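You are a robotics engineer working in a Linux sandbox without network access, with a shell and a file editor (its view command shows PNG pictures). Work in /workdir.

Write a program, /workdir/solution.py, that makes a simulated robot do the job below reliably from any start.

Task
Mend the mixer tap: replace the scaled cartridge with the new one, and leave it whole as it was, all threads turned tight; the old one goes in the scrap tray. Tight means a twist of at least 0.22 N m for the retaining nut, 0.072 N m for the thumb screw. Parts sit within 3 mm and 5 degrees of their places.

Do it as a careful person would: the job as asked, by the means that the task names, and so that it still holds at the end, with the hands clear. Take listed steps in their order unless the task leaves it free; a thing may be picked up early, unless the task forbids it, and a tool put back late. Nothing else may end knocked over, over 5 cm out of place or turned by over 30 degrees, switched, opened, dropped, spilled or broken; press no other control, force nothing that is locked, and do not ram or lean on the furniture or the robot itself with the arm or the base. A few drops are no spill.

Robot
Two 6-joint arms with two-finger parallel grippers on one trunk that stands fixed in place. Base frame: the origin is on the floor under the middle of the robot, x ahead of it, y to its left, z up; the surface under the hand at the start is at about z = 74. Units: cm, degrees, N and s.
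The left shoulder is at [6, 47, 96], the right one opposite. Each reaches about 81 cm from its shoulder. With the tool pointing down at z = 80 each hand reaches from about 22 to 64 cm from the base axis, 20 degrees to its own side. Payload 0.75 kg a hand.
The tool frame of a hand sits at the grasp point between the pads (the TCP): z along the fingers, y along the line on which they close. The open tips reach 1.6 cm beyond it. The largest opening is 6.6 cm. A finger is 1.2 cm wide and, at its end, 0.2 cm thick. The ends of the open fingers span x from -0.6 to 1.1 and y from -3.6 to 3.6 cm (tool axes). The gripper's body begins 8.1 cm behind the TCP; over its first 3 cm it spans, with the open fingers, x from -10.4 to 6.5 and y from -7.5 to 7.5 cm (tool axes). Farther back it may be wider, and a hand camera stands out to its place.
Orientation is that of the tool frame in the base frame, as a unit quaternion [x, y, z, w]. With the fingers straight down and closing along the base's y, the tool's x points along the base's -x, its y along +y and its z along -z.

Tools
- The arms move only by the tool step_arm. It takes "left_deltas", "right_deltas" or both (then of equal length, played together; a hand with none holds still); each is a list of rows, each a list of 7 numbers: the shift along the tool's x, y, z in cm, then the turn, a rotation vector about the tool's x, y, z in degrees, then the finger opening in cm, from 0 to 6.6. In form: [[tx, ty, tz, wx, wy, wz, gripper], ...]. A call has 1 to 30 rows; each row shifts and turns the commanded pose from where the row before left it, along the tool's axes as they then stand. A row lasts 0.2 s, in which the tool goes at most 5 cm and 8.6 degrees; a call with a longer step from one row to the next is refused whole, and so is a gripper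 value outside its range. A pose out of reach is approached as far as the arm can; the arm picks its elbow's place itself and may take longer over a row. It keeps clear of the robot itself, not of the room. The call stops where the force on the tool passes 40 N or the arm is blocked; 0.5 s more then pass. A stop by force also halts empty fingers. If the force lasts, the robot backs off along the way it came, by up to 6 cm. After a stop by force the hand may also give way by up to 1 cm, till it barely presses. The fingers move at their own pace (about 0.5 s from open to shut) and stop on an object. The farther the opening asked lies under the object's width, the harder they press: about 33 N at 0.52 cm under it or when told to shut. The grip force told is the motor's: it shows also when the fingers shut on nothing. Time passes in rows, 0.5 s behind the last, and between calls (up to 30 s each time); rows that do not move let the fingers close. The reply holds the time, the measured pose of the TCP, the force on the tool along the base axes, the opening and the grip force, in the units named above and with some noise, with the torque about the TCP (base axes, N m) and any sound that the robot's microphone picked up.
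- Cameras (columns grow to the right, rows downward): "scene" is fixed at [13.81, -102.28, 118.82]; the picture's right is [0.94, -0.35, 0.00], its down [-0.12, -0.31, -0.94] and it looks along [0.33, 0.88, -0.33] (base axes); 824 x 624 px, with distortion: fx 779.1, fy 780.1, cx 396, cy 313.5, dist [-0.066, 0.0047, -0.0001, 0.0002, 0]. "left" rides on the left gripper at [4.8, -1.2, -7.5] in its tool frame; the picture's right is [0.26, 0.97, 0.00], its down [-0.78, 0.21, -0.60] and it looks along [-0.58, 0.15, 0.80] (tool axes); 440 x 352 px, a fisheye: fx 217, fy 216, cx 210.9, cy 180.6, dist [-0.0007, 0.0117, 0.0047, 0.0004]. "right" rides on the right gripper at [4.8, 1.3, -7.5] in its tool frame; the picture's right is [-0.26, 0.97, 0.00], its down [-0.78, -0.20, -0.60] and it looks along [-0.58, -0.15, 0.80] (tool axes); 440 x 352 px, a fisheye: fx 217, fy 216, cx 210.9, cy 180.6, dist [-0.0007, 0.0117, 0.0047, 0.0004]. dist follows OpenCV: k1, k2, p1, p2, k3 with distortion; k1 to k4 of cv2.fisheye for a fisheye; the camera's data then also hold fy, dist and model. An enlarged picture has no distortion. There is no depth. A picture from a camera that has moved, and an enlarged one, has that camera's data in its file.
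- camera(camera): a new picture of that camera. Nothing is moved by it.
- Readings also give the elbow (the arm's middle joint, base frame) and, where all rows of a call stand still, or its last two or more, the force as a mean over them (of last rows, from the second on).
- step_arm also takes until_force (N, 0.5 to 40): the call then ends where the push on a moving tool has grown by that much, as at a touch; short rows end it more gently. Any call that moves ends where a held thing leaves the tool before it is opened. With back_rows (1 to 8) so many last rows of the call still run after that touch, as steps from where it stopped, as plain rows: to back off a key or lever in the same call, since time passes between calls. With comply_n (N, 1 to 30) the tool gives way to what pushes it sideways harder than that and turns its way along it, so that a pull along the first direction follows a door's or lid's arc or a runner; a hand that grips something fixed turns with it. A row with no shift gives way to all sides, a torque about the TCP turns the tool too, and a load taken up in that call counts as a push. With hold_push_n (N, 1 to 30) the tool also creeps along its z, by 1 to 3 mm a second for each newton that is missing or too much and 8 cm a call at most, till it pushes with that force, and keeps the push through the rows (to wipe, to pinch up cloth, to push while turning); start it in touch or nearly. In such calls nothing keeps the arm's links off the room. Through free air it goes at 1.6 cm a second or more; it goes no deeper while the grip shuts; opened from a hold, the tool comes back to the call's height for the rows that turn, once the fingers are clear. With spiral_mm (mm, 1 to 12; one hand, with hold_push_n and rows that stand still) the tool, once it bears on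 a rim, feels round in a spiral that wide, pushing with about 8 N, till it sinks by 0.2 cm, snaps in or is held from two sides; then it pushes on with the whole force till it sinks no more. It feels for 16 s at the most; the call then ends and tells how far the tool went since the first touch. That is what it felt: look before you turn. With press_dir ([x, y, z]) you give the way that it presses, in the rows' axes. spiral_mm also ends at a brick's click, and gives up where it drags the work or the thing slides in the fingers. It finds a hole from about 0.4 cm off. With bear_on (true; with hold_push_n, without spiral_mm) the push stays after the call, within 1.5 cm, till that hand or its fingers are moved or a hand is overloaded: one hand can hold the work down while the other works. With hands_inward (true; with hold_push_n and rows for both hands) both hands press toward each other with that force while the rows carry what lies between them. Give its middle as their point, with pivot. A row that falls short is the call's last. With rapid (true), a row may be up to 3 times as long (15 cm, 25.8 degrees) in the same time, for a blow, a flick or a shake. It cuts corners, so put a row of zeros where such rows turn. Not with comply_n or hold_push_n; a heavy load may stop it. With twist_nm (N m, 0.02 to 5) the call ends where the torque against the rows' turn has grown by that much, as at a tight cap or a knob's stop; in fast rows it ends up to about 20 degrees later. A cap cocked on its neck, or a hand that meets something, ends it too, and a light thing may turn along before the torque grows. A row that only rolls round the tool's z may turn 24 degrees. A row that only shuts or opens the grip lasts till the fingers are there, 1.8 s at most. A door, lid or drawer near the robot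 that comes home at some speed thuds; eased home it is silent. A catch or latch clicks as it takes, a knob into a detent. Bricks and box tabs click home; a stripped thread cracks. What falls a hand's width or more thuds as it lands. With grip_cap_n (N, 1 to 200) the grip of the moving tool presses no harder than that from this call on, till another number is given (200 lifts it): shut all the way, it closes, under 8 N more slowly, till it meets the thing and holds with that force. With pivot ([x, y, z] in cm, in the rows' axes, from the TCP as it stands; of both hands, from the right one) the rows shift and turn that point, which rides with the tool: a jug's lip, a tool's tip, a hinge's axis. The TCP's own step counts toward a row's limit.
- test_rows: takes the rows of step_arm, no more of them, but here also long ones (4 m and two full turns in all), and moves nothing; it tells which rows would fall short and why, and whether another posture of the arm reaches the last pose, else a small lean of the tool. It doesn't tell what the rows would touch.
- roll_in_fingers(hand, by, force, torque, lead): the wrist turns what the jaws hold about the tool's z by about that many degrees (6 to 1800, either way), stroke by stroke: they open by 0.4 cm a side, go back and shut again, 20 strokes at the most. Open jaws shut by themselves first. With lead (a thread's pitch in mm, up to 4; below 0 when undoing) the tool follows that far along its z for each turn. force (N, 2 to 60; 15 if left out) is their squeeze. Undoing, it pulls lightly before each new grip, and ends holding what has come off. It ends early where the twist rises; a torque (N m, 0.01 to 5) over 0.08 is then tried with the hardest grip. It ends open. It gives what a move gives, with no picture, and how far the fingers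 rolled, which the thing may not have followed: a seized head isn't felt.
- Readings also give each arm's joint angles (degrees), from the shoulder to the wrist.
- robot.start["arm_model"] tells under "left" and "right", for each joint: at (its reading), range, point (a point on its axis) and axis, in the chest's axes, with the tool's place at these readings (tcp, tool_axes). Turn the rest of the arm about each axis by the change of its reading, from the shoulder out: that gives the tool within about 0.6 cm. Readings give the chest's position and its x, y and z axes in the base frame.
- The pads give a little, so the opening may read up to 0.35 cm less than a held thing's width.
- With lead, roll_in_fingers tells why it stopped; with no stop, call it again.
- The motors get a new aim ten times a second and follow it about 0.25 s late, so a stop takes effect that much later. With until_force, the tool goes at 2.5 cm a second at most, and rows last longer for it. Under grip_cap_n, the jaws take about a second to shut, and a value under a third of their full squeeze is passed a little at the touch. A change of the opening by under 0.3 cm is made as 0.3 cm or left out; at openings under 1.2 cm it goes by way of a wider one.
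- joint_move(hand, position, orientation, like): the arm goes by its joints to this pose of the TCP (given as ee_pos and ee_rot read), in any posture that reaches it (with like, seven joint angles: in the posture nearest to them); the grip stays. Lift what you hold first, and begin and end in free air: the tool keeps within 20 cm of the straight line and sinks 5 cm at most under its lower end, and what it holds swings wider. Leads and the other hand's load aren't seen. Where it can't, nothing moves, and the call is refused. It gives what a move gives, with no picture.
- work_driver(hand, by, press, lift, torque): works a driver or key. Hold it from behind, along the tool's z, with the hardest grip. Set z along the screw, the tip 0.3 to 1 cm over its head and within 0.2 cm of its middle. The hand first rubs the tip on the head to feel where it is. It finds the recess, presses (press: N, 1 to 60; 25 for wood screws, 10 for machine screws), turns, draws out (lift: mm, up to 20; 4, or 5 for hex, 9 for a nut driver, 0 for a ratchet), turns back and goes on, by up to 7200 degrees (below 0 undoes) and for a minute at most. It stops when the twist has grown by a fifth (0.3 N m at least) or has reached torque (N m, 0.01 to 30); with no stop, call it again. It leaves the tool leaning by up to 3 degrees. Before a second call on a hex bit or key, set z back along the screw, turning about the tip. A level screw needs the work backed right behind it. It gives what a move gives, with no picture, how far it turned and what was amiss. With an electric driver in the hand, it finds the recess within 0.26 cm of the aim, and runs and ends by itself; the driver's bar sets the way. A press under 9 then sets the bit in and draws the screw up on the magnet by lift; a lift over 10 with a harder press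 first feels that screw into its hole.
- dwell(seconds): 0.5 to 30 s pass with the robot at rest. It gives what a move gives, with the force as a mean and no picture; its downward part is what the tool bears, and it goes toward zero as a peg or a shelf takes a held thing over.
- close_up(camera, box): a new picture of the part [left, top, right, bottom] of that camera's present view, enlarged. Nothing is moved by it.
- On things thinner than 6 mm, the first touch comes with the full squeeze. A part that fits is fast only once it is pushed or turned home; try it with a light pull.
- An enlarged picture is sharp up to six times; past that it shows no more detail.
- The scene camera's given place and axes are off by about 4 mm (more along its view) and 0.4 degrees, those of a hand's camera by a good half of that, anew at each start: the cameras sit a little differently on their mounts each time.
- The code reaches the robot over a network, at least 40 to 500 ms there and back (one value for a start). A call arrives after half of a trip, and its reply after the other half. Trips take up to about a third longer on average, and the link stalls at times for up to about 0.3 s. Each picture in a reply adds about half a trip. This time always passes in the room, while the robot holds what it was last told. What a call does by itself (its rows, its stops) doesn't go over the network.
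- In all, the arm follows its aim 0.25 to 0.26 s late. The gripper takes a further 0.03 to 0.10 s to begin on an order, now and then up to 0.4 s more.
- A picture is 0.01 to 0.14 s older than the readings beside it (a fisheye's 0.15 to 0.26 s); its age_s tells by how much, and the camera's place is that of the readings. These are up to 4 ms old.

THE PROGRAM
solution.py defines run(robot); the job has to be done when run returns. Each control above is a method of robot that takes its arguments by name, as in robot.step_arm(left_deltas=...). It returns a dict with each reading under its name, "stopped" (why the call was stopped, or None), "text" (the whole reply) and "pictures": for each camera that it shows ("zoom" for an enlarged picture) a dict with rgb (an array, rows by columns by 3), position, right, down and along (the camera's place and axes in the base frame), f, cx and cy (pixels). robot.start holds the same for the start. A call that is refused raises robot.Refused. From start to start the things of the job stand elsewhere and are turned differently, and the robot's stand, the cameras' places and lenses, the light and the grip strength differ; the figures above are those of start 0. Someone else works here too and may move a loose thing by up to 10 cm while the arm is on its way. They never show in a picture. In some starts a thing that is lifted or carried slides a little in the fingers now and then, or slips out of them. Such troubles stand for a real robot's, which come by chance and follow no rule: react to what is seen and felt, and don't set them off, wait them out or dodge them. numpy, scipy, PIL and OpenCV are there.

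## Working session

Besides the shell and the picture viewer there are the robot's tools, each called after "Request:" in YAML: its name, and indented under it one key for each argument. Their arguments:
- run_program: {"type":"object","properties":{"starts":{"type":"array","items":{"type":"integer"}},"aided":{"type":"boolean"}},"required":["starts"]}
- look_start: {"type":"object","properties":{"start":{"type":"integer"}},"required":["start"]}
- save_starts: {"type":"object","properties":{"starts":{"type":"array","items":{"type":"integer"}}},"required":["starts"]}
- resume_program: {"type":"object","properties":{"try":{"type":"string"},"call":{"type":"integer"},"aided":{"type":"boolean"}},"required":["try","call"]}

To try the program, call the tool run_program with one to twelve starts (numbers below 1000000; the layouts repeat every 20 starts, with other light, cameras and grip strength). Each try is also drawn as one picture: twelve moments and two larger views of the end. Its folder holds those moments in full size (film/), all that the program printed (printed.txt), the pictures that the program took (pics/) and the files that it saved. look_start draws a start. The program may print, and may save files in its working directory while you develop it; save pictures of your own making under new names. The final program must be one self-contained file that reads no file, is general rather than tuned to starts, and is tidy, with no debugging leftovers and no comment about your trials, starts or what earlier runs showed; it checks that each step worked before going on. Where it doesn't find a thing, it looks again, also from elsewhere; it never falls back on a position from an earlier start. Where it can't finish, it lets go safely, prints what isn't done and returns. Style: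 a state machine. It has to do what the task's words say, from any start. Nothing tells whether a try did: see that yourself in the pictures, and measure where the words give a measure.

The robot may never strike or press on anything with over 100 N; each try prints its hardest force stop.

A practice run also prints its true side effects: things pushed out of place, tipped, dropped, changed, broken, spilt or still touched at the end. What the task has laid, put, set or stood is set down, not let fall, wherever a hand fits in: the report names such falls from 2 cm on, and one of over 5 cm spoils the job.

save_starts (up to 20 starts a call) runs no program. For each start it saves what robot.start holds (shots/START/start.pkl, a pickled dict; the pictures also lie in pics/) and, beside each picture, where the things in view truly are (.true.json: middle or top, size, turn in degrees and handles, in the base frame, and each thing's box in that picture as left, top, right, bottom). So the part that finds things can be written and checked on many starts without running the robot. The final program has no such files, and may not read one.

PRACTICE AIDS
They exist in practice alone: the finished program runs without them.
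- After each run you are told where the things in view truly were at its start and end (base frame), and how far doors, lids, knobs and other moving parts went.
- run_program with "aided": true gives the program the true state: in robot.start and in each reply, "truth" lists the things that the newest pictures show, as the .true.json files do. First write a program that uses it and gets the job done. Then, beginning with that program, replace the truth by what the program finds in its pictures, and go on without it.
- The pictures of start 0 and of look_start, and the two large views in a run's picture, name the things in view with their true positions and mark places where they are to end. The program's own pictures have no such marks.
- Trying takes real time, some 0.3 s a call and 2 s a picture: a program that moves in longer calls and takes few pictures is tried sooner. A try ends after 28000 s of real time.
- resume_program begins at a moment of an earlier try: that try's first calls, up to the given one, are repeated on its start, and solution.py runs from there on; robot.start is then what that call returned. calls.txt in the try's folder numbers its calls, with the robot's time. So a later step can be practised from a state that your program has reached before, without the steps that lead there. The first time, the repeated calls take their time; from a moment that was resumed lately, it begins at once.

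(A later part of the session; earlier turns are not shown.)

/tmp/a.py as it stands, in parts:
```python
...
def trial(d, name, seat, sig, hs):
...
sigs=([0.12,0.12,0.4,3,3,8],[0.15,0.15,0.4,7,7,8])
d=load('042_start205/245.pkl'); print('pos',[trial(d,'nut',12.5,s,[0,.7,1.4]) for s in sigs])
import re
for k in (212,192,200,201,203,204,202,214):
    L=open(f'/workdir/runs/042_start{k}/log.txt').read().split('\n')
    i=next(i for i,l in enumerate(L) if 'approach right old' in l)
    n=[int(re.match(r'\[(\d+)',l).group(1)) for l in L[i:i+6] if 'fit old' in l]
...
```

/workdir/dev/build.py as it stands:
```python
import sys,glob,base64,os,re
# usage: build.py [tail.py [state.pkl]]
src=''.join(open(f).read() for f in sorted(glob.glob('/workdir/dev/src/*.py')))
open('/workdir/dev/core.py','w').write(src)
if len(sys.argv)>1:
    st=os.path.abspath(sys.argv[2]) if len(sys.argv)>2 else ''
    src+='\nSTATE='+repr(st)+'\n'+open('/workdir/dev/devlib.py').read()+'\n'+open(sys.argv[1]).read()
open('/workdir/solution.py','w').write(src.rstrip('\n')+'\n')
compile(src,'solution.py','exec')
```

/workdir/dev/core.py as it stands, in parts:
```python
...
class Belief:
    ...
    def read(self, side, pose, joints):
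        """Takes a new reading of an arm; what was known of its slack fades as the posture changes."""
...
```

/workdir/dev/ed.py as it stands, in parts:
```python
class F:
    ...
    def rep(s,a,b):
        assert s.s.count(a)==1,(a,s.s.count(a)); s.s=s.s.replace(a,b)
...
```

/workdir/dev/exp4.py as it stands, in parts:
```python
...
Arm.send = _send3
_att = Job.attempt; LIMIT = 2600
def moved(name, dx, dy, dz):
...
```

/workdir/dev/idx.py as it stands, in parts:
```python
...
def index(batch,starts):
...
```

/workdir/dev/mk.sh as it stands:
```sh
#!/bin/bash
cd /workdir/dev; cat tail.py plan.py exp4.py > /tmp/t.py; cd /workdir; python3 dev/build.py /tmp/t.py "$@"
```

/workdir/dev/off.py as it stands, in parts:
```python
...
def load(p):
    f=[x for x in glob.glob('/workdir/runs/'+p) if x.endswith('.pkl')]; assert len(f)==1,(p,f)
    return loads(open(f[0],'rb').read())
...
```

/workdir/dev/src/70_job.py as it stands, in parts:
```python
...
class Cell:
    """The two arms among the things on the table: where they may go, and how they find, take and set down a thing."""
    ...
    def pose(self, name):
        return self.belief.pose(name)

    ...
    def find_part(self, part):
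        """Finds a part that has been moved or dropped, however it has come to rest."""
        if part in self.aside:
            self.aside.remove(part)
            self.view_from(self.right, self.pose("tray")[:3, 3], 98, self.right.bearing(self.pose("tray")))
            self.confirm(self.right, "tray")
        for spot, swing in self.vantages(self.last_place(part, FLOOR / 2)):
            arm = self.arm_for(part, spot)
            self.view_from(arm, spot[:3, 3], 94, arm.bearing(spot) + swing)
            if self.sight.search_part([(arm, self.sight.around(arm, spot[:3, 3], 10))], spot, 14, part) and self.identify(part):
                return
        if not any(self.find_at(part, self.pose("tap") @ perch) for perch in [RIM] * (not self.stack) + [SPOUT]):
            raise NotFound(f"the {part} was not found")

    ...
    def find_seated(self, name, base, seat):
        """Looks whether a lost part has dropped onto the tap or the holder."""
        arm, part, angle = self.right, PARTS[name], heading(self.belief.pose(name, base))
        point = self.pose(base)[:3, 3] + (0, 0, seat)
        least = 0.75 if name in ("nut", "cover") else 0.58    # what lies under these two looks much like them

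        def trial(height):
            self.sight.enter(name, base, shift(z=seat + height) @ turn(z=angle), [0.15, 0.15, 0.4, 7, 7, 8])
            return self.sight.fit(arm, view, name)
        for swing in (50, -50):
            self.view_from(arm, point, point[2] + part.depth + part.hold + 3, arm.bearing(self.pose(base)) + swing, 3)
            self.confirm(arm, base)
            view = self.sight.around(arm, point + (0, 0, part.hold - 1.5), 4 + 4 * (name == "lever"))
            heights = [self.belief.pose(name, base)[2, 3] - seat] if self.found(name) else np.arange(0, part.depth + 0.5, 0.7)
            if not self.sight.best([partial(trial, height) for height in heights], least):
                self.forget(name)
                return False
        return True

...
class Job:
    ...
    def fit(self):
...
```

View /tmp/ends.jpg

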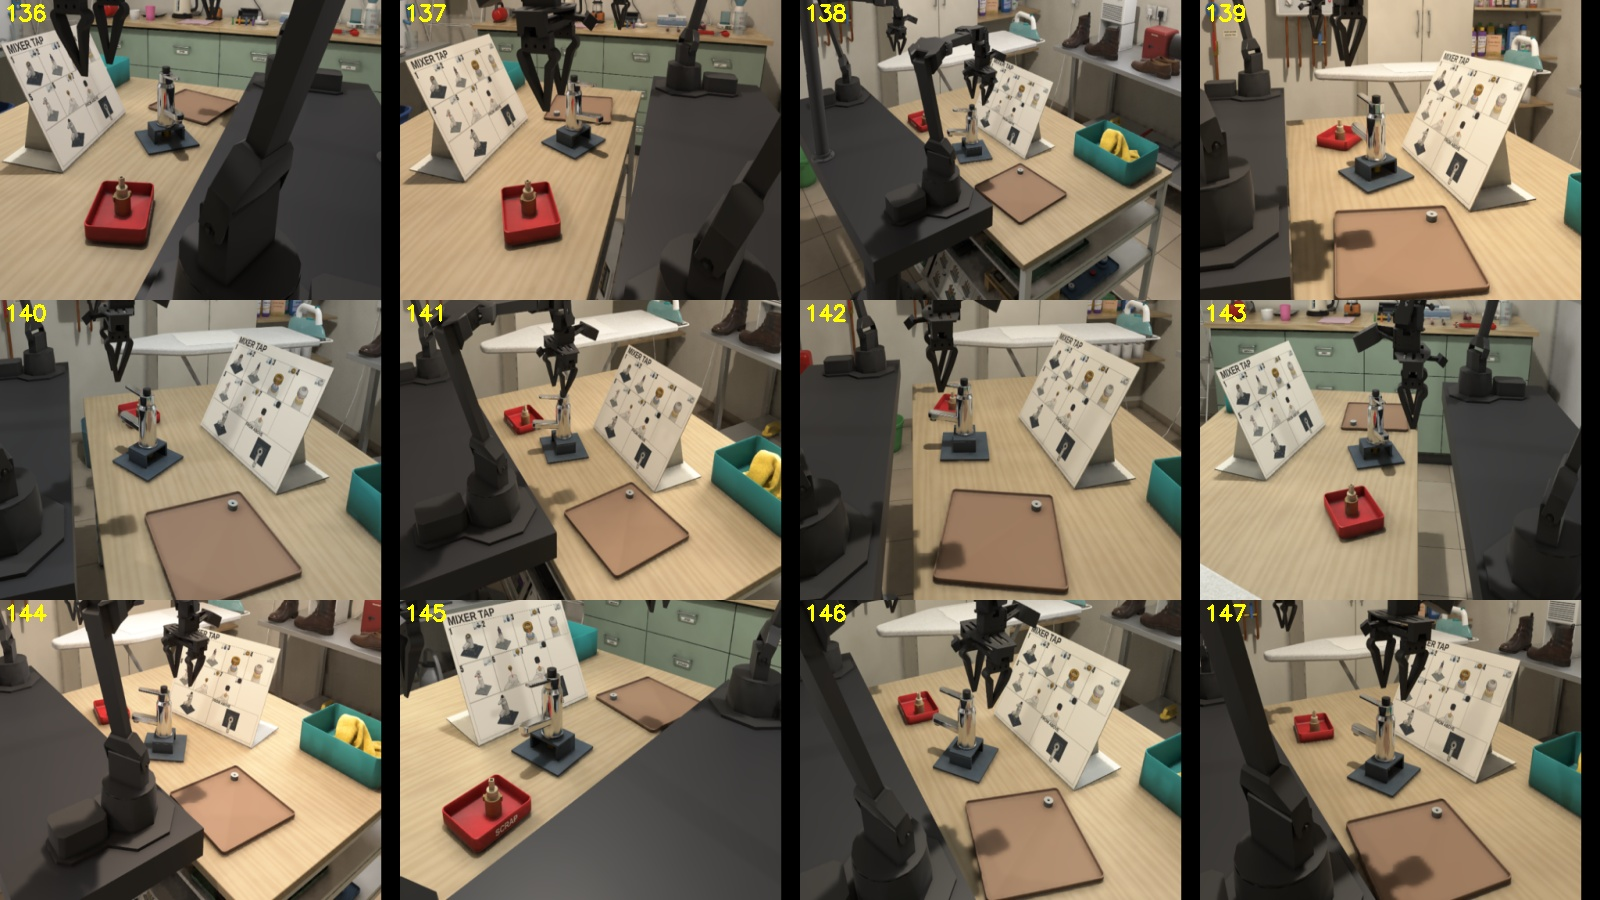

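View /tmp/last.jpg

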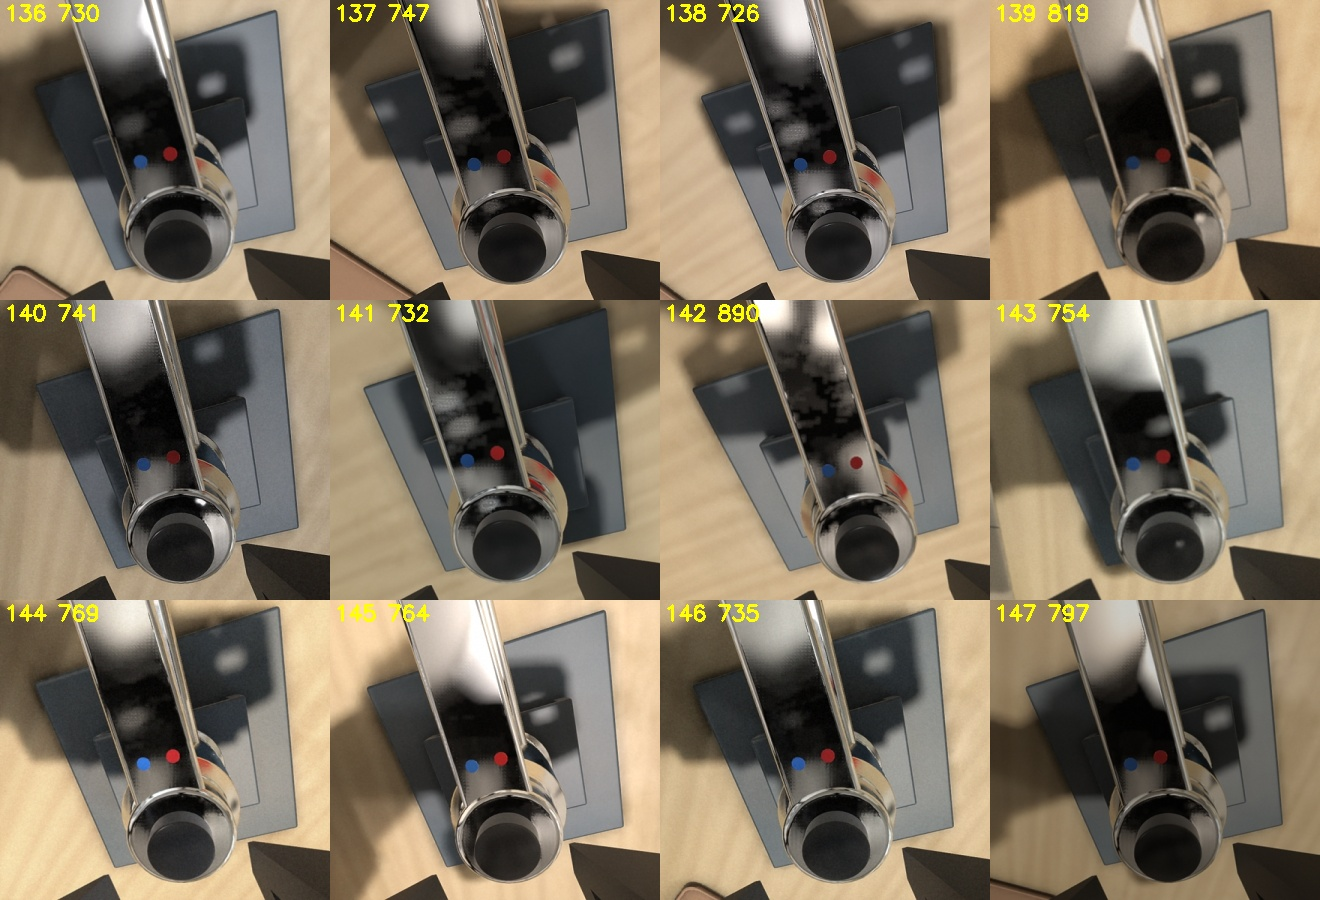

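```bash
cd /workdir/dev; cmp /workdir/solution.py /workdir/runs/043_start136/solution.py && echo same; cat > plan.py <<'E'
PLANS = {205: ([], "state == 'hand_over'")}
E
sed -i 's/LIMIT = 2600/LIMIT = 800/' exp4.py tail.py; ./mk.sh /workdir/runs/042_start205/state_241_retrieve.bin; sed -n 239,243p /workdir/runs/042_start205/calls.txt
```

```text
same
239 376.1 s step_arm
240 378.8 s step_arm
241 379.6 s step_arm
242 381.1 s step_arm
243 385.9 s step_arm
```

Request:
resume_program:
  try: "042_start205"
  call: 241

```text
start 205: the program ran to its end; ended at 907 s after 105 calls; force stops 0; side effects: none; picture: runs/044_start205/film.png
truly, at the start (base frame, cm): mixer body middle [42.7, -7.4, 80.7], turned -175.0 degrees; new cartridge middle [44.7, -59.0, 77.7], turned -100.0 degrees; mixer lever middle [42.5, -6.0, 90.7], turned -175.0 degrees; dome shroud middle [42.9, -9.4, 87.8], turned -175.0 degrees; screw cover middle [42.9, -9.4, 92.2], turned -175.0 degrees; scrap top [36.2, 16.2, 74.4], turned -87.0 degrees; scrap tray middle [36.2, 16.2, 75.5], turned -87.0 degrees; tap leaflet middle [66.3, -18.2, 87.3], turned -94.0 degrees
truly, at the end (base frame, cm): mixer body middle [42.7, -7.4, 80.7], turned -175.0 degrees; new cartridge middle [44.7, -59.1, 77.7], turned -101.0 degrees; mixer lever middle [42.9, -46.9, 75.9], turned -179.0 degrees; retaining nut middle [42.6, -9.5, 88.4], turned 25.0 degrees; dome shroud middle [34.5, -55.2, 75.7], turned -180.0 degrees; thumb screw middle [48.3, -43.0, 75.6], turned 62.0 degrees; screw cover middle [36.7, -43.0, 75.1], turned -179.0 degrees; scaled cartridge middle [42.9, -9.4, 87.7], turned -174.0 degrees; scrap top [36.2, 16.2, 74.4], turned -87.0 degrees; brown parts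 tray middle [38.3, -49.7, 74.8], turned -101.0 degrees; tap leaflet middle [66.4, -18.2, 87.3], turned -94.0 degrees; scrap tray middle [36.2, 16.2, 75.5], turned -87.0 degrees; yellow t-shirt middle [88.3, -55.6, 77.6], its own corners (two of the hem, then the upper outer ends) [[80.4, -56.0, 74.5], [87.6, -55.2, 74.5], [93.2, -65.4, 74.5], [82.8, -47.9, 74.5]], the middle of its top edge [96.7, -57.9, 74.9], 21% lying open; small washing tub middle [88.0, -56.5, 78.5], turned -90.0 degrees
dev time limit
end 346 ['old']
```

```bash
cd /workdir; cp dev/solution_043.py solution.py; cmp solution.py runs/043_start136/solution.py && echo restored; D=$(ls -d runs/044* | head -1); echo $D; cut -c1-170 $D/log.txt | head -70
```

```text
restored
runs/044_start205
[241 380s] == STATE retrieve ['old'] 90 MB 04:08:40
[242 381s] find_seated nut tap 12.5
[244 386s]    fit tap OK n 184 share 0.20 0.92 sur 1.2 [-0.09 -0.12  0.09 -0.01  0.03  2.41]
[245 386s]    fit nut OK n 89 share 0.88 sur 4.0 [ -0.     0.11   1.24 -10.9   14.25  -0.01]
[245 386s]    fit nut OK n 89 share 0.88 sur 3.0 [ -0.01   0.11   0.54 -10.86  14.32  -0.01]
[245 386s]    fit nut OK n 89 share 0.88 sur 2.7 [ -0.01   0.11  -0.16 -10.87  14.38   0.  ]
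[247 392s]    fit tap OK n 135 share 0.99 sur 1.3 [ 0.02  0.04  0.12 -0.11  0.07  0.03]
[248 392s]    fit nut OK n 91 share 0.75 sur 2.6 [  0.07   0.01  -0.   -11.71  13.51  -0.  ]
[251 397s]    fit nut on its head FAIL n 52 share 0.23 0.15 sur 3.0 [ 0.92 -1.57  0.11  0.72 -0.97  0.  ]
[251 397s]    fit nut on its head FAIL n 48 share 0.21 0.15 sur 2.3 [ 1.28  0.07 -0.36 -0.45  0.22  0.  ]
[251 397s]    fit nut on edge OK n 43 share 0.65 0.63 sur 1.1 [-0.05  0.09  0.3   4.34 -0.24  2.63]
[251 397s]    fit nut on edge OK n 43 share 0.10 0.65 sur 1.0 [ 0.05 -0.04  0.28 -4.25  0.2   2.75]
[251 397s]    fit nut on edge OK n 45 share 0.62 0.60 sur 4.8 [-1.13  0.11  0.2   7.17 -4.75 20.28]
[251 397s]    fit nut on edge FAIL n 57 share 0.40 0.14 sur 3.4 [ -0.01  -0.22   0.   -15.39  -0.02  10.8 ]
[251 397s]    fit nut FAIL n 42 share 0.26 0.20 sur 2.8 [ 1.51 -0.72 -0.19 -0.18  0.45  0.  ]
[251 397s]    fit nut FAIL n 53 share 0.28 0.28 sur 0.4 [-0.1  -0.    0.06 -1.95  0.86 -0.  ]
[251 397s] identify nut
[256 413s]    fit nut on its head FAIL n 206 share 0.11 0.14 sur 0.6 [-0.05  0.24 -0.12 -0.26  2.67  0.  ]
[256 413s]    fit nut on its head FAIL n 194 share 0.06 0.06 sur 1.1 [ 0.48 -0.15 -0.13  3.76 -1.24 -0.  ]
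[256 413s]    fit nut on its head FAIL n 210 share 0.14 0.13 sur 2.7 [-0.94 -0.97  0.42  6.47 -1.84  0.  ]
[256 413s]    fit nut on its head FAIL n 209 share 0.07 0.07 sur 1.8 [ 0.23 -0.92 -0.07 -1.27 -5.58  0.  ]
[256 413s]    fit nut on its head FAIL n 207 share 0.14 0.14 sur 0.7 [-0.04  0.27 -0.08  0.22  2.85  0.  ]
[256 413s]    fit nut on its head FAIL n 209 share 0.06 0.04 sur 2.3 [ 1.17  0.68  0.05 -2.12  2.22 -0.01]
[256 413s]    fit nut on its head FAIL n 209 share 0.13 0.13 sur 1.1 [-0.46 -0.35  0.13  1.82  1.62  0.  ]
[256 413s]    fit nut on its head FAIL n 196 share 0.09 0.08 sur 1.0 [ 0.51 -0.11 -0.03  3.12  1.44 -0.  ]
[256 413s]    fit nut on edge FAIL n 152 share 0.24 0.22 sur 2.6 [ 0.18 -1.12  0.43 -3.75  0.79  7.49]
[256 413s]    fit nut on edge FAIL n 150 share 0.23 0.00 sur 2.4 [-0.02 -0.8  -0.02 -7.59 -0.11 -7.98]
[256 413s]    fit nut on edge FAIL n 151 share 0.18 0.23 sur 1.7 [-0.07  0.79  0.35  5.81 -0.26  2.65]
[256 413s]    fit nut on edge FAIL n 113 share 0.22 0.00 sur 2.0 [ 0.38  0.49 -0.09  8.88  1.57 -3.74]
[256 413s]    fit nut on edge OK n 151 share 0.65 0.64 sur 1.5 [ 0.    0.03  0.   -2.54  0.02 -7.01]
[256 413s]    fit nut on edge FAIL n 144 share 0.09 0.13 sur 0.8 [-0.05  0.22 -0.11 -0.22 -0.16 -0.48]
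[256 413s]    fit nut on edge OK n 152 share 0.68 0.67 sur 1.7 [-0.29  0.06 -0.1  -2.48 -1.22 -7.48]
[256 413s]    fit nut on edge FAIL n 152 share 0.08 0.12 sur 5.2 [ 1.73 -0.1  -0.1   0.    0.81 -0.74]
[256 413s]    fit nut FAIL n 98 share 0.16 0.19 sur 2.1 [ 0.44  1.27  0.31  0.99  1.08 -0.  ]
[256 413s]    fit nut FAIL n 98 share 0.14 0.11 sur 4.4 [ -0.34  -2.01  -0.68  -7.07 -12.51   0.01]
[258 431s]    fit nut on edge FAIL n 32 share 0.03 0.09 sur 3.3 [ 1.    0.69 -0.12 16.54  3.35 -1.77]
[258 431s]    fit nut on edge FAIL n 159 share 0.18 0.20 sur 2.0 [-0.69  0.13 -0.06  0.39 -2.86 -7.27]
[258 431s]    fit nut on edge FAIL n 115 share 0.34 0.33 sur 3.2 [-1.23 -0.31 -0.31  7.73 -5.14  8.59]
[258 431s]    fit nut on edge OK n 152 share 0.64 0.66 sur 1.9 [-0.09  1.08 -0.   -2.3  -0.36  2.56]
[258 431s]    fit nut on edge OK n 153 share 0.50 0.48 sur 3.4 [ 1.08  0.34 -0.65 -7.64  4.56  9.92]
[258 431s]    fit nut on edge FAIL n 141 share 0.01 0.18 sur 4.8 [-0.45 -1.45 -0.2   0.54 -0.51 -2.23]
[258 431s]    fit nut on edge FAIL n 116 share 0.16 0.06 sur 3.6 [ 0.18  1.52  0.18  2.14  0.74 11.68]
[258 431s]    fit nut on edge FAIL n 150 share 0.22 0.21 sur 1.3 [-0.59  0.22  0.2  -3.3  -2.39 -0.6 ]
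[258 431s]    fit nut FAIL n 89 share 0.11 0.10 sur 1.8 [ 0.54  0.85  0.02 -2.6   2.58 -0.  ]
[258 431s]    fit nut FAIL n 98 share 0.18 0.18 sur 1.2 [ 0.26  0.5   0.31  0.89  0.52 -0.01]
[258 431s]    fit nut FAIL n 90 share 0.09 0.12 sur 3.4 [ 1.24  1.78  0.13 -4.23  4.49 -0.  ]
[258 431s]    fit nut FAIL n 98 share 0.15 0.16 sur 2.8 [ 0.9   1.41  0.06 -1.63  3.7  -0.01]
[260 448s]    fit nut on edge OK n 39 share 0.56 0.56 sur 0.7 [-0.16 -0.26  0.15  0.05 -0.7   1.21]
[260 448s]    fit nut on edge FAIL n 126 share 0.09 0.08 sur 1.2 [-0.02  0.24 -0.46  0.57 -0.19 -0.45]
[260 448s]    fit nut on edge FAIL n 73 share 0.15 0.14 sur 3.1 [-0.31  1.79  0.12 -0.49 -1.35  0.89]
[260 448s]    fit nut on edge FAIL n 113 share 0.07 0.09 sur 3.2 [-1.07  0.37 -0.62  7.24 -4.48 -7.9 ]
[260 448s]    fit nut on edge OK n 38 share 0.50 0.58 sur 0.6 [ 0.2   0.11  0.18 -0.21  0.69  1.36]
[260 448s]    fit nut on edge FAIL n 116 share 0.06 0.10 sur 3.6 [-0.27 -1.17 -1.06 -1.96  0.55  0.23]
[260 448s]    fit nut on edge FAIL n 77 share 0.22 0.17 sur 3.2 [ 0.85 -1.67  0.29  0.14  3.61 -0.94]
[260 448s]    fit nut on edge FAIL n 113 share 0.12 0.13 sur 1.1 [ 0.39  0.02 -0.11 -4.69  1.64 -0.5 ]
[260 448s]    fit nut FAIL n 96 share 0.19 0.13 sur 1.4 [-0.33  0.18 -0.24 -2.2  -6.18  0.  ]
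[260 448s]    fit nut FAIL n 98 share 0.16 0.16 sur 2.1 [-0.07  0.9  -0.47  4.4  -4.21 -0.  ]
[262 463s]    fit nut on its head FAIL n 207 share 0.10 0.10 sur 1.8 [ 0.29  0.96  0.13 -1.39  2.23  0.  ]
[262 463s]    fit nut on its head FAIL n 195 share 0.07 0.07 sur 1.2 [ 0.52  0.05 -0.2   3.62 -0.7   0.  ]
[262 463s]    fit nut on its head FAIL n 202 share 0.11 0.07 sur 2.7 [-0.95 -0.93 -0.03  6.39 -6.04  0.  ]
[262 463s]    fit nut on its head FAIL n 209 share 0.04 0.07 sur 2.3 [-0.83  0.95  0.39 -1.04 -0.74 -0.01]
[262 463s]    fit nut on edge OK n 113 share 0.54 0.53 sur 0.6 [-0.01 -0.04 -0.02 -0.54 -0.03  3.08]
[262 463s]    fit nut on edge FAIL n 151 share 0.13 0.14 sur 3.5 [ 1.65 -0.12 -0.5   0.03  6.72 -0.02]
[262 463s]    fit nut on edge OK n 151 share 0.65 0.64 sur 0.9 [-0.35  0.07  0.02  0.62 -1.46  3.09]
[262 463s]    fit nut on edge FAIL n 151 share 0.05 0.08 sur 0.5 [ 0.    0.04 -0.15 -0.07 -0.02  0.01]
[262 463s]    fit nut on edge FAIL n 151 share 0.11 0.33 sur 3.0 [-1.22 -0.83  0.05 -8.9  -4.09  6.4 ]
[262 463s]    fit nut on edge FAIL n 149 share 0.14 0.15 sur 1.8 [-0.48 -0.78 -0.21 -3.66 -1.98  1.43]
[262 463s]    fit nut on edge OK n 152 share 0.64 0.64 sur 0.6 [0.   0.01 0.   0.52 0.   2.85]
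[262 463s]    fit nut on edge FAIL n 150 share 0.05 0.06 sur 0.5 [-0.02  0.03 -0.16 -0.02 -0.11  0.01]
[262 463s]   identify nut -> False {}
```

```bash
cd /workdir/dev; cat > /tmp/b.py <<'E'
src=open('/tmp/a.py').read(); exec(src[:src.index("d=load('042_start205")])
import re
S=sigs[1]
for n in (245,248): 
    d=load(f'044_start205/{n}.pkl'); print('pos',[tuple(map(float,trial(d,'nut',12.5,S,[h]))) for h in (0,.7,1.4)])
for k in (212,192,200,201,203,204,202,214,213):
    L=open(f'/workdir/runs/042_start{k}/log.txt').read().split('\n')
    i=next(i for i,l in enumerate(L) if 'approach right old' in l)
    for n in sorted({int(re.match(r'\[(\d+)',l).group(1)) for l in L[i:i+6] if 'fit old' in l}):
        d=load(f'042_start{k}/{n:03d}.pkl'); print('neg nut',k,n,[tuple(map(float,trial(d,'nut',12.5,S,[h]))) for h in (0,.7,1.4)])
E
timeout 100 python3 /tmp/b.py 2>&1 | grep -v Deprec; grep -A9 "find_seated nut" ../runs/0[2-4]*/log.txt | grep "fit nut [OF]" | cut -c1-140 | head -60
```

```text
pos [(0.83, 0.91, 18.0, 1.18), (0.86, 0.9, 18.0, 1.21), (0.89, 0.92, 18.0, 1.23)]
pos [(0.76, 0.83, 18.0, 1.17), (0.78, 0.82, 18.0, 1.2), (0.8, 0.83, 18.0, 1.23)]
neg nut 212 235 [(0.67, 0.71, 10.0, -1.0), (0.59, 0.7, 10.0, -0.97), (0.26, 0.31, 18.0, 1.1)]
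neg nut 212 236 [(0.66, 0.7, 13.0, -0.84), (0.53, 0.64, 17.0, -0.89), (0.0,)]
neg nut 192 241 [(0.59, 0.64, 18.0, -0.71), (0.67, 0.74, 0.0, 0.19), (0.34, 0.34, 7.0, 1.16)]
neg nut 192 242 [(0.37, 0.41, 1.0, -0.1), (0.66, 0.74, 0.0, 0.17), (0.0,)]
neg nut 200 245 [(0.67, 0.72, 16.0, -0.89), (0.65, 0.74, 1.0, 0.19), (0.35, 0.44, 11.0, 0.02)]
neg nut 200 246 [(0.65, 0.7, 12.0, -0.95), (0.64, 0.74, 11.0, -0.96), (0.36, 0.48, 5.0, -0.22)]
neg nut 201 244 [(0.72, 0.76, 13.0, -0.85), (0.64, 0.71, 16.0, -0.35), (0.63, 0.74, 1.0, 0.26)]
neg nut 201 245 [(0.65, 0.7, 11.0, -1.02), (0.54, 0.62, 16.0, -0.45), (0.43, 0.57, 16.0, -0.38)]
neg nut 203 233 [(0.68, 0.73, 16.0, -0.81), (0.65, 0.72, 0.0, 0.17), (0.0,)]
neg nut 203 234 [(0.67, 0.73, 0.0, 0.12), (0.66, 0.73, 0.0, 0.14), (0.0,)]
neg nut 204 231 [(0.63, 0.67, 12.0, -0.95), (0.63, 0.7, 1.0, 0.02), (0.58, 0.68, 1.0, 0.05)]
neg nut 204 232 [(0.47, 0.52, 15.0, -0.89), (0.64, 0.71, 1.0, 0.05), (0.0,)]
neg nut 202 254 [(0.71, 0.75, 12.0, -0.94), (0.61, 0.71, 12.0, -0.86), (0.0,)]
neg nut 202 255 [(0.59, 0.65, 15.0, -1.02), (0.6, 0.7, 13.0, -0.84), (0.42, 0.58, 20.0, -0.43)]
neg nut 214 277 [(0.68, 0.72, 12.0, -0.91), (0.72, 0.79, 2.0, 0.15), (0.68, 0.79, 1.0, 0.19)]
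neg nut 214 278 [(0.63, 0.69, 15.0, -1.06), (0.61, 0.73, 16.0, -0.96), (0.3, 0.39, 10.0, 0.33)]
neg nut 213 274 [(0.68, 0.72, 12.0, -0.91), (0.73, 0.79, 1.0, 0.16), (0.68, 0.78, 1.0, 0.19)]
neg nut 213 275 [(0.66, 0.7, 11.0, -0.87), (0.38, 0.44, 5.0, -0.14), (0.0,)]
../runs/031_start74/log.txt-[538 1846s]    fit nut FAIL n 0 share 0.00 sur 0.0 [ 0.26 -0.12 -2.13  1.77  4.88  7.23]
../runs/031_start74/log.txt-[538 1846s]    fit nut FAIL n 65 share 0.28 sur 0.5 [-0.01 -0.    0.13  0.7   1.05 -0.  ]
../runs/031_start74/log.txt-[538 1846s]    fit nut FAIL n 67 share 0.30 sur 1.4 [-0.01  0.01 -0.54  0.88  1.04  0.  ]
../runs/031_start74/log.txt-[541 1852s]    fit nut OK n 98 share 0.98 sur 1.8 [ 0.12  0.09  0.79 -1.42 -0.43 -0.  ]
../runs/031_start74/log.txt-[541 1852s]    fit nut OK n 98 share 0.98 0.98 sur 4.5 [ 0.35 -2.43  0.85 -0.22 -0.41 -0.  ]
../runs/031_start74/log.txt-[541 1852s]    fit nut FAIL n 98 share 0.18 0.18 sur 1.7 [-0.53  0.76 -0.04 -3.95 -1.79  0.  ]
../runs/031_start74/log.txt-[541 1852s]    fit nut OK n 98 share 0.98 0.98 sur 5.3 [-1.26 -2.66  0.86 -0.14 -0.91 -0.  ]
../runs/031_start76/log.txt-[503 1212s]    fit nut OK n 77 share 0.92 sur 0.7 [ 0.02  0.06  0.19  0.25  0.12 -0.  ]
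../runs/031_start76/log.txt-[503 1212s]    fit nut OK n 77 share 0.92 sur 1.4 [ 0.02  0.07 -0.51  0.31  0.1   0.  ]
../runs/031_start76/log.txt-[503 1212s]    fit nut OK n 77 share 0.92 sur 3.0 [ 0.02  0.07 -1.2   0.37  0.1   0.01]
../runs/031_start76/log.txt-[506 1219s]    fit nut OK n 77 share 0.95 sur 0.5 [ 0.06 -0.02  0.02 -0.04 -0.15 -0.  ]
../runs/031_start77/log.txt-[345 686s]    fit nut FAIL n 53 share 0.38 sur 2.4 [ 0.01  0.25 -0.55 -0.43 -0.82 -0.  ]
../runs/031_start77/log.txt-[345 686s]    fit nut FAIL n 55 share 0.42 sur 4.0 [-0.28  0.12 -1.28 -0.15 -1.41  0.01]
../runs/031_start77/log.txt-[345 686s]    fit nut FAIL n 65 share 0.37 sur 5.1 [-0.25  0.25 -1.52 -3.78 -4.6   0.01]
../runs/031_start77/log.txt-[348 692s]    fit nut OK n 98 share 0.77 0.76 sur 1.9 [-0.23 -0.08 -0.43 -6.05  7.55  0.  ]
../runs/031_start77/log.txt-[348 692s]    fit nut OK n 98 share 0.78 0.78 sur 3.2 [ 1.36 -0.53 -0.49 -5.53  8.77  0.  ]
../runs/031_start77/log.txt-[348 692s]    fit nut OK n 98 share 0.79 0.80 sur 4.4 [-2.27  0.81 -0.33 -7.17  6.52  0.  ]
../runs/031_start77/log.txt-[348 692s]    fit nut OK n 98 share 0.80 0.78 sur 4.7 [-2.28 -1.25 -0.38 -6.1   6.41  0.  ]
../runs/033_start85/log.txt-[374 664s]    fit nut OK n 77 share 0.73 sur 4.9 [-0.17 -0.58  0.02  0.58  0.09 -0.02]
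../runs/033_start85/log.txt-[374 664s]    fit nut OK n 43 share 0.63 sur 5.5 [-0.04 -0.11 -1.72 -2.55 -9.93  0.01]
../runs/033_start85/log.txt-[374 664s]    fit nut FAIL n 79 share 0.19 sur 2.8 [-0.06 -0.02 -1.07  2.3  -0.07  0.01]
../runs/040_start213/log.txt-[241 370s]    fit nut OK n 80 share 0.95 sur 1.6 [ 0.04  0.1   0.53 -0.64  0.04 -0.01]
../runs/040_start213/log.txt-[241 370s]    fit nut OK n 80 share 0.95 sur 1.0 [ 0.05  0.11 -0.17 -0.58 -0.   -0.  ]
../runs/040_start213/log.txt-[241 370s]    fit nut OK n 80 share 0.95 sur 2.3 [ 0.05  0.11 -0.86 -0.51 -0.01  0.  ]
../runs/040_start213/log.txt-[244 376s]    fit nut OK n 78 share 0.96 sur 0.7 [ 0.08  0.   -0.   -0.16  0.05 -0.  ]
../runs/042_start205/log.txt-[245 386s]    fit nut FAIL n 89 share 0.89 sur 6.5 [ -0.     0.07   1.25 -10.64  13.6   -0.01]
../runs/042_start205/log.txt-[245 386s]    fit nut OK n 89 share 0.89 sur 5.9 [ -0.01   0.07   0.56 -10.59  13.6   -0.01]
../runs/042_start205/log.txt-[245 386s]    fit nut OK n 89 share 0.89 sur 5.7 [ -0.     0.07  -0.14 -10.5   13.52   0.  ]
../runs/042_start205/log.txt-[248 391s]    fit nut FAIL n 45 share 0.27 0.31 sur 4.3 [ 1.86 -1.83  0.34  8.92  3.06  0.  ]
../runs/044_start205/log.txt-[245 386s]    fit nut OK n 89 share 0.88 sur 4.0 [ -0.     0.11   1.24 -10.9   14.25  -0.01]
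../runs/044_start205/log.txt-[245 386s]    fit nut OK n 89 share 0.88 sur 3.0 [ -0.01   0.11   0.54 -10.86  14.32  -0.01]
../runs/044_start205/log.txt-[245 386s]    fit nut OK n 89 share 0.88 sur 2.7 [ -0.01   0.11  -0.16 -10.87  14.38   0.  ]
../runs/044_start205/log.txt-[248 392s]    fit nut OK n 91 share 0.75 sur 2.6 [  0.07   0.01  -0.   -11.71  13.51  -0.  ]
```

```bash
cd /workdir/dev; python3 - <<'E'
from ed import F
with F('src/70_job.py') as f:
    f.rep('''        least = 0.75 if name in ("nut", "cover") else 0.58    # what lies under these two looks much like them
''','')
    f.rep('''[0.15, 0.15, 0.4, 7, 7, 8])
            return self.sight.fit(arm, view, name)
''','''[0.15, 0.15, 0.4, 7, 7, 8])
            score = self.sight.fit(arm, view, name)
            doubtful = name == "cover" or name == "nut" and self.belief.pose(name, base)[2, 3] < seat + 0.45
            return score - 0.17 * doubtful    # what lies under these two looks much like them
''')
    f.rep('''for height in heights], least):''','''for height in heights], 0.58):''')
E
python3 chk.py; sed -i 's/LIMIT = 800/LIMIT = 520/' exp4.py tail.py; sed -i 's/        if self.sight.search_part(\[(arm, self.sight.around/&/' src/70_job.py; cat > plan.py <<'E'
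PLANS = {205: ([], "state == 'hand_over'")}
def _nofind(s, part): raise RuntimeError('find_part ' + part)
Cell.find_part = _nofind
E
./mk.sh /workdir/runs/042_start205/state_241_retrieve.bin
```

```text
long lines []
```

Request:
resume_program:
  try: "042_start205"
  call: 241

```text
start 205: the program ran to its end; ended at 448 s after 45 calls; force stops 0; side effects: mx worn is still touched; picture: runs/045_start205/film.png
truly, at the start (base frame, cm): mixer body middle [42.7, -7.4, 80.7], turned -175.0 degrees; new cartridge middle [44.7, -59.0, 77.7], turned -100.0 degrees; mixer lever middle [42.5, -6.0, 90.7], turned -175.0 degrees; dome shroud middle [42.9, -9.4, 87.8], turned -175.0 degrees; screw cover middle [42.9, -9.4, 92.2], turned -175.0 degrees; scrap top [36.2, 16.2, 74.4], turned -87.0 degrees; scrap tray middle [36.2, 16.2, 75.5], turned -87.0 degrees; tap leaflet middle [66.3, -18.2, 87.3], turned -94.0 degrees
truly, at the end (base frame, cm): mixer body middle [42.7, -7.4, 80.7], turned -175.0 degrees; new cartridge middle [45.2, -59.1, 77.7], turned -100.0 degrees; mixer lever middle [43.5, -47.0, 75.9], turned -179.0 degrees; retaining nut middle [32.9, -48.4, 75.2], turned 44.0 degrees; dome shroud middle [35.2, -55.2, 75.7], turned -180.0 degrees; thumb screw middle [49.0, -43.0, 75.6], turned 62.0 degrees; screw cover middle [37.4, -43.0, 75.1], turned -179.0 degrees; scaled cartridge middle [42.7, -9.5, 92.2], turned -175.0 degrees; scrap top [36.2, 16.2, 74.4], turned -87.0 degrees; tap leaflet middle [66.3, -18.2, 87.3], turned -94.0 degrees; scrap tray middle [36.2, 16.2, 75.5], turned -87.0 degrees
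end 286 []
```

```bash
cd /workdir; cp dev/solution_043.py solution.py; cmp solution.py runs/043_start136/solution.py && echo restored; D=$(ls -d runs/045* | head -1); echo $D; cut -c1-170 $D/log.txt | head -70
```

```text
restored
runs/045_start205
[241 380s] == STATE retrieve ['old'] 90 MB 04:21:18
[242 381s] find_seated nut tap 12.5
[244 386s]    fit tap OK n 184 share 0.20 0.92 sur 1.2 [-0.09 -0.1   0.08 -0.02  0.05  2.43]
[245 386s]    fit nut OK n 89 share 0.83 sur 4.0 [  0.     0.09   1.22 -10.82  13.95  -0.01]
[245 386s]    fit nut OK n 89 share 0.84 sur 2.9 [  0.     0.09   0.53 -10.76  13.99  -0.  ]
[245 386s]    fit nut OK n 89 share 0.84 sur 2.6 [  0.     0.09  -0.17 -10.76  14.02   0.  ]
[247 392s]    fit tap OK n 143 share 0.99 sur 1.3 [ 0.01  0.04  0.12 -0.14  0.08  0.  ]
[248 392s]    fit nut OK n 91 share 0.78 sur 2.6 [  0.07   0.01  -0.01 -11.5   13.58  -0.  ]
[248 392s] == STATE resume ['old', 'nut'] 113 MB 04:21:32
[248 392s] == STATE take_off ['old', 'nut'] 113 MB 04:21:33
[248 392s] approach right nut -109.11
[248 392s]   choose_grip right nut -109.11 -> [-109.1    0.     0. ] wt -154 room 0.3
[250 398s]    fit tap OK n 130 share 0.98 sur 1.6 [ 0.01  0.01  0.13 -0.17 -0.2  -0.03]
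[250 398s]    fit nut OK n 93 share 0.97 sur 1.5 [-0.04 -0.04 -0.05 -0.2   0.56 -0.01]
[251 398s]    fit nut OK n 96 share 0.94 sur 1.3 [-0.04 -0.02  0.05 -0.04  0.2  -0.01]
[251 398s]   choose_grip right nut -109.11 -> [-109.1    0.     0. ] wt -154 room 0.4
[253 402s]   settle 1.6 -> True [-0.05 -0.05 -0.1   0.25 -0.22 -0.09] elbow 65
[254 404s]   close_on right nut -> p[ 42.5  -10.46  89.2 ] F[2.5 2.6 1.8] Tz -0.03 q6 155.8 w 4.6 32.7  
[258 408s]   creep 0.5 15 -> True p[ 42.46 -10.48  89.68] F[ 3.1  4.2 -4. ] Tz 0.0 q6 155.8 w 4.6 32.9  
[260 410s]    fit nut OK n 93 share 0.95 0.95 sur 3.1 [ 0.02  0.06  0.1  -1.18 -6.74 -2.23]
[260 410s]   lift right nut 2.1 -> [0.2  0.08 1.47] [-0.25 -0.13 -0.96]
[260 410s] == STATE resume ['old'] 113 MB 04:21:51
[260 410s] == STATE put_aside ['old'] 113 MB 04:21:51
[262 415s]    fit nut OK n 93 share 0.90 sur 1.4 [-0.01  0.01  0.04  0.15 -0.1  -0.07]
[263 415s]    fit tray OK n 76 share 0.96 sur 0.7 [-0.05  0.07 -0.21 -0.08 -0.63 -0.07]
[263 415s]   free_place right nut <function Cell.put_in.<locals>.<lambda> at 0x7ff7765ede40> -> (array([ 31.48, -49.07,  74.39]), -90)
[263 415s] set_down right nut
[265 420s]    fit nut OK n 93 share 0.92 sur 1.1 [-0.01  0.01  0.03  0.19 -0.06 -0.02]
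[267 423s]   settle 1.45 0.25 -> True [ 0.13  0.01  0.21 -0.15  0.04 -0.04] elbow 134
[269 424s]   creep -1.8 3 -> False p[ 31.75 -48.89  76.53] F[-7.3  1.  18.3] Tz 0.12 q6 117.9 w 4.6 33.1  
[272 427s]    fit nut OK n 98 share 0.81 0.80 sur 3.4 [-0.26 -0.05  0.   -0.13  0.01  0.04]
[272 427s] == STATE resume ['old'] 113 MB 04:22:17
[272 427s] == STATE take_off ['old'] 113 MB 04:22:17
[272 427s] approach right old -85.62
[272 427s]   choose_grip right old -85.62 -> [-85.6   0.    0. ] wt -131 room 2.2
[274 434s]    fit tap OK n 166 share 0.99 sur 1.2 [-0.    0.01  0.09 -0.22 -0.02 -0.01]
[274 434s]    fit old OK n 260 share 0.75 sur 1.5 [ 0.03 -0.03 -0.02  0.11  0.23 -0.05]
[274 434s]    fit neck OK n 91 share 0.75 sur 0.8 [-0.01 -0.02  0.05  0.07 -0.   -0.  ]
[275 434s]    fit old OK n 260 share 0.78 sur 1.0 [ 0.02  0.01 -0.04 -0.04  0.1  -0.05]
[275 434s]   choose_grip right old -85.62 -> [-85.7   0.    0. ] wt -131 room 2.2
[278 439s]   settle 1.6 -> True [-0.08 -0.04 -0.16  0.29 -0.08 -0.32] elbow 63
[279 440s]   close_on right old -> p[ 42.68 -10.33  90.97] F[ 4.5  4.5 -0.2] Tz 0.02 q6 132.1 w 0.94 33.3  
[284 445s]   creep 0.5 15 -> True p[ 42.66 -10.36  91.8 ] F[ 6.5  7.5 -1.7] Tz 0.0 q6 132.2 w 0.94 33.1  
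[286 448s]    fit old OK n 228 share 0.74 0.73 sur 1.4 [-0.05 -0.03  0.05 -0.4   0.44 -0.29]
[286 448s]   lift right old 3.7 -> [0.01 0.08 6.56] [-0.   -0.01 -1.  ]
[286 448s] == STATE resume [] 113 MB 04:22:41
[286 448s] == STATE hand_over [] 113 MB 04:22:41
[286 448s] STOP
[286 448s] == END 04:22:41
```

```bash
cd /workdir; python3 dev/build.py; diff dev/solution_043.py solution.py; cp solution.py dev/solution_046.py; cp -r dev/src dev/src_v16; python3 -B -c "import solution; print(solution.run)"; grep -n "open(\|pickle\|say(\|truth" solution.py; head -16 solution.py
```

```text
1326d1325
<         least = 0.75 if name in ("nut", "cover") else 0.58    # what lies under these two looks much like them
1330c1329,1331
<             return self.sight.fit(arm, view, name)
---
>             score = self.sight.fit(arm, view, name)
>             doubtful = name == "cover" or name == "nut" and self.belief.pose(name, base)[2, 3] < seat + 0.45
>             return score - 0.17 * doubtful    # what lies under these two looks much like them
1336c1337
<             if not self.sight.best([partial(trial, height) for height in heights], least):
---
>             if not self.sight.best([partial(trial, height) for height in heights], 0.58):
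<function run at 0x7ff3c2ef8cc0>
"""Mends the mixer tap: strips it, swaps the cartridge, and builds it up again.

Units are cm, degrees, N and s. A frame is a 4 x 4 matrix; a twist is a small shift and a small turn, six numbers.
"""
import contextlib
import copy
import itertools
from functools import cache, partial
from typing import NamedTuple

import cv2
import numpy as np
from scipy.spatial import ConvexHull
from scipy.spatial.transform import Rotation
```

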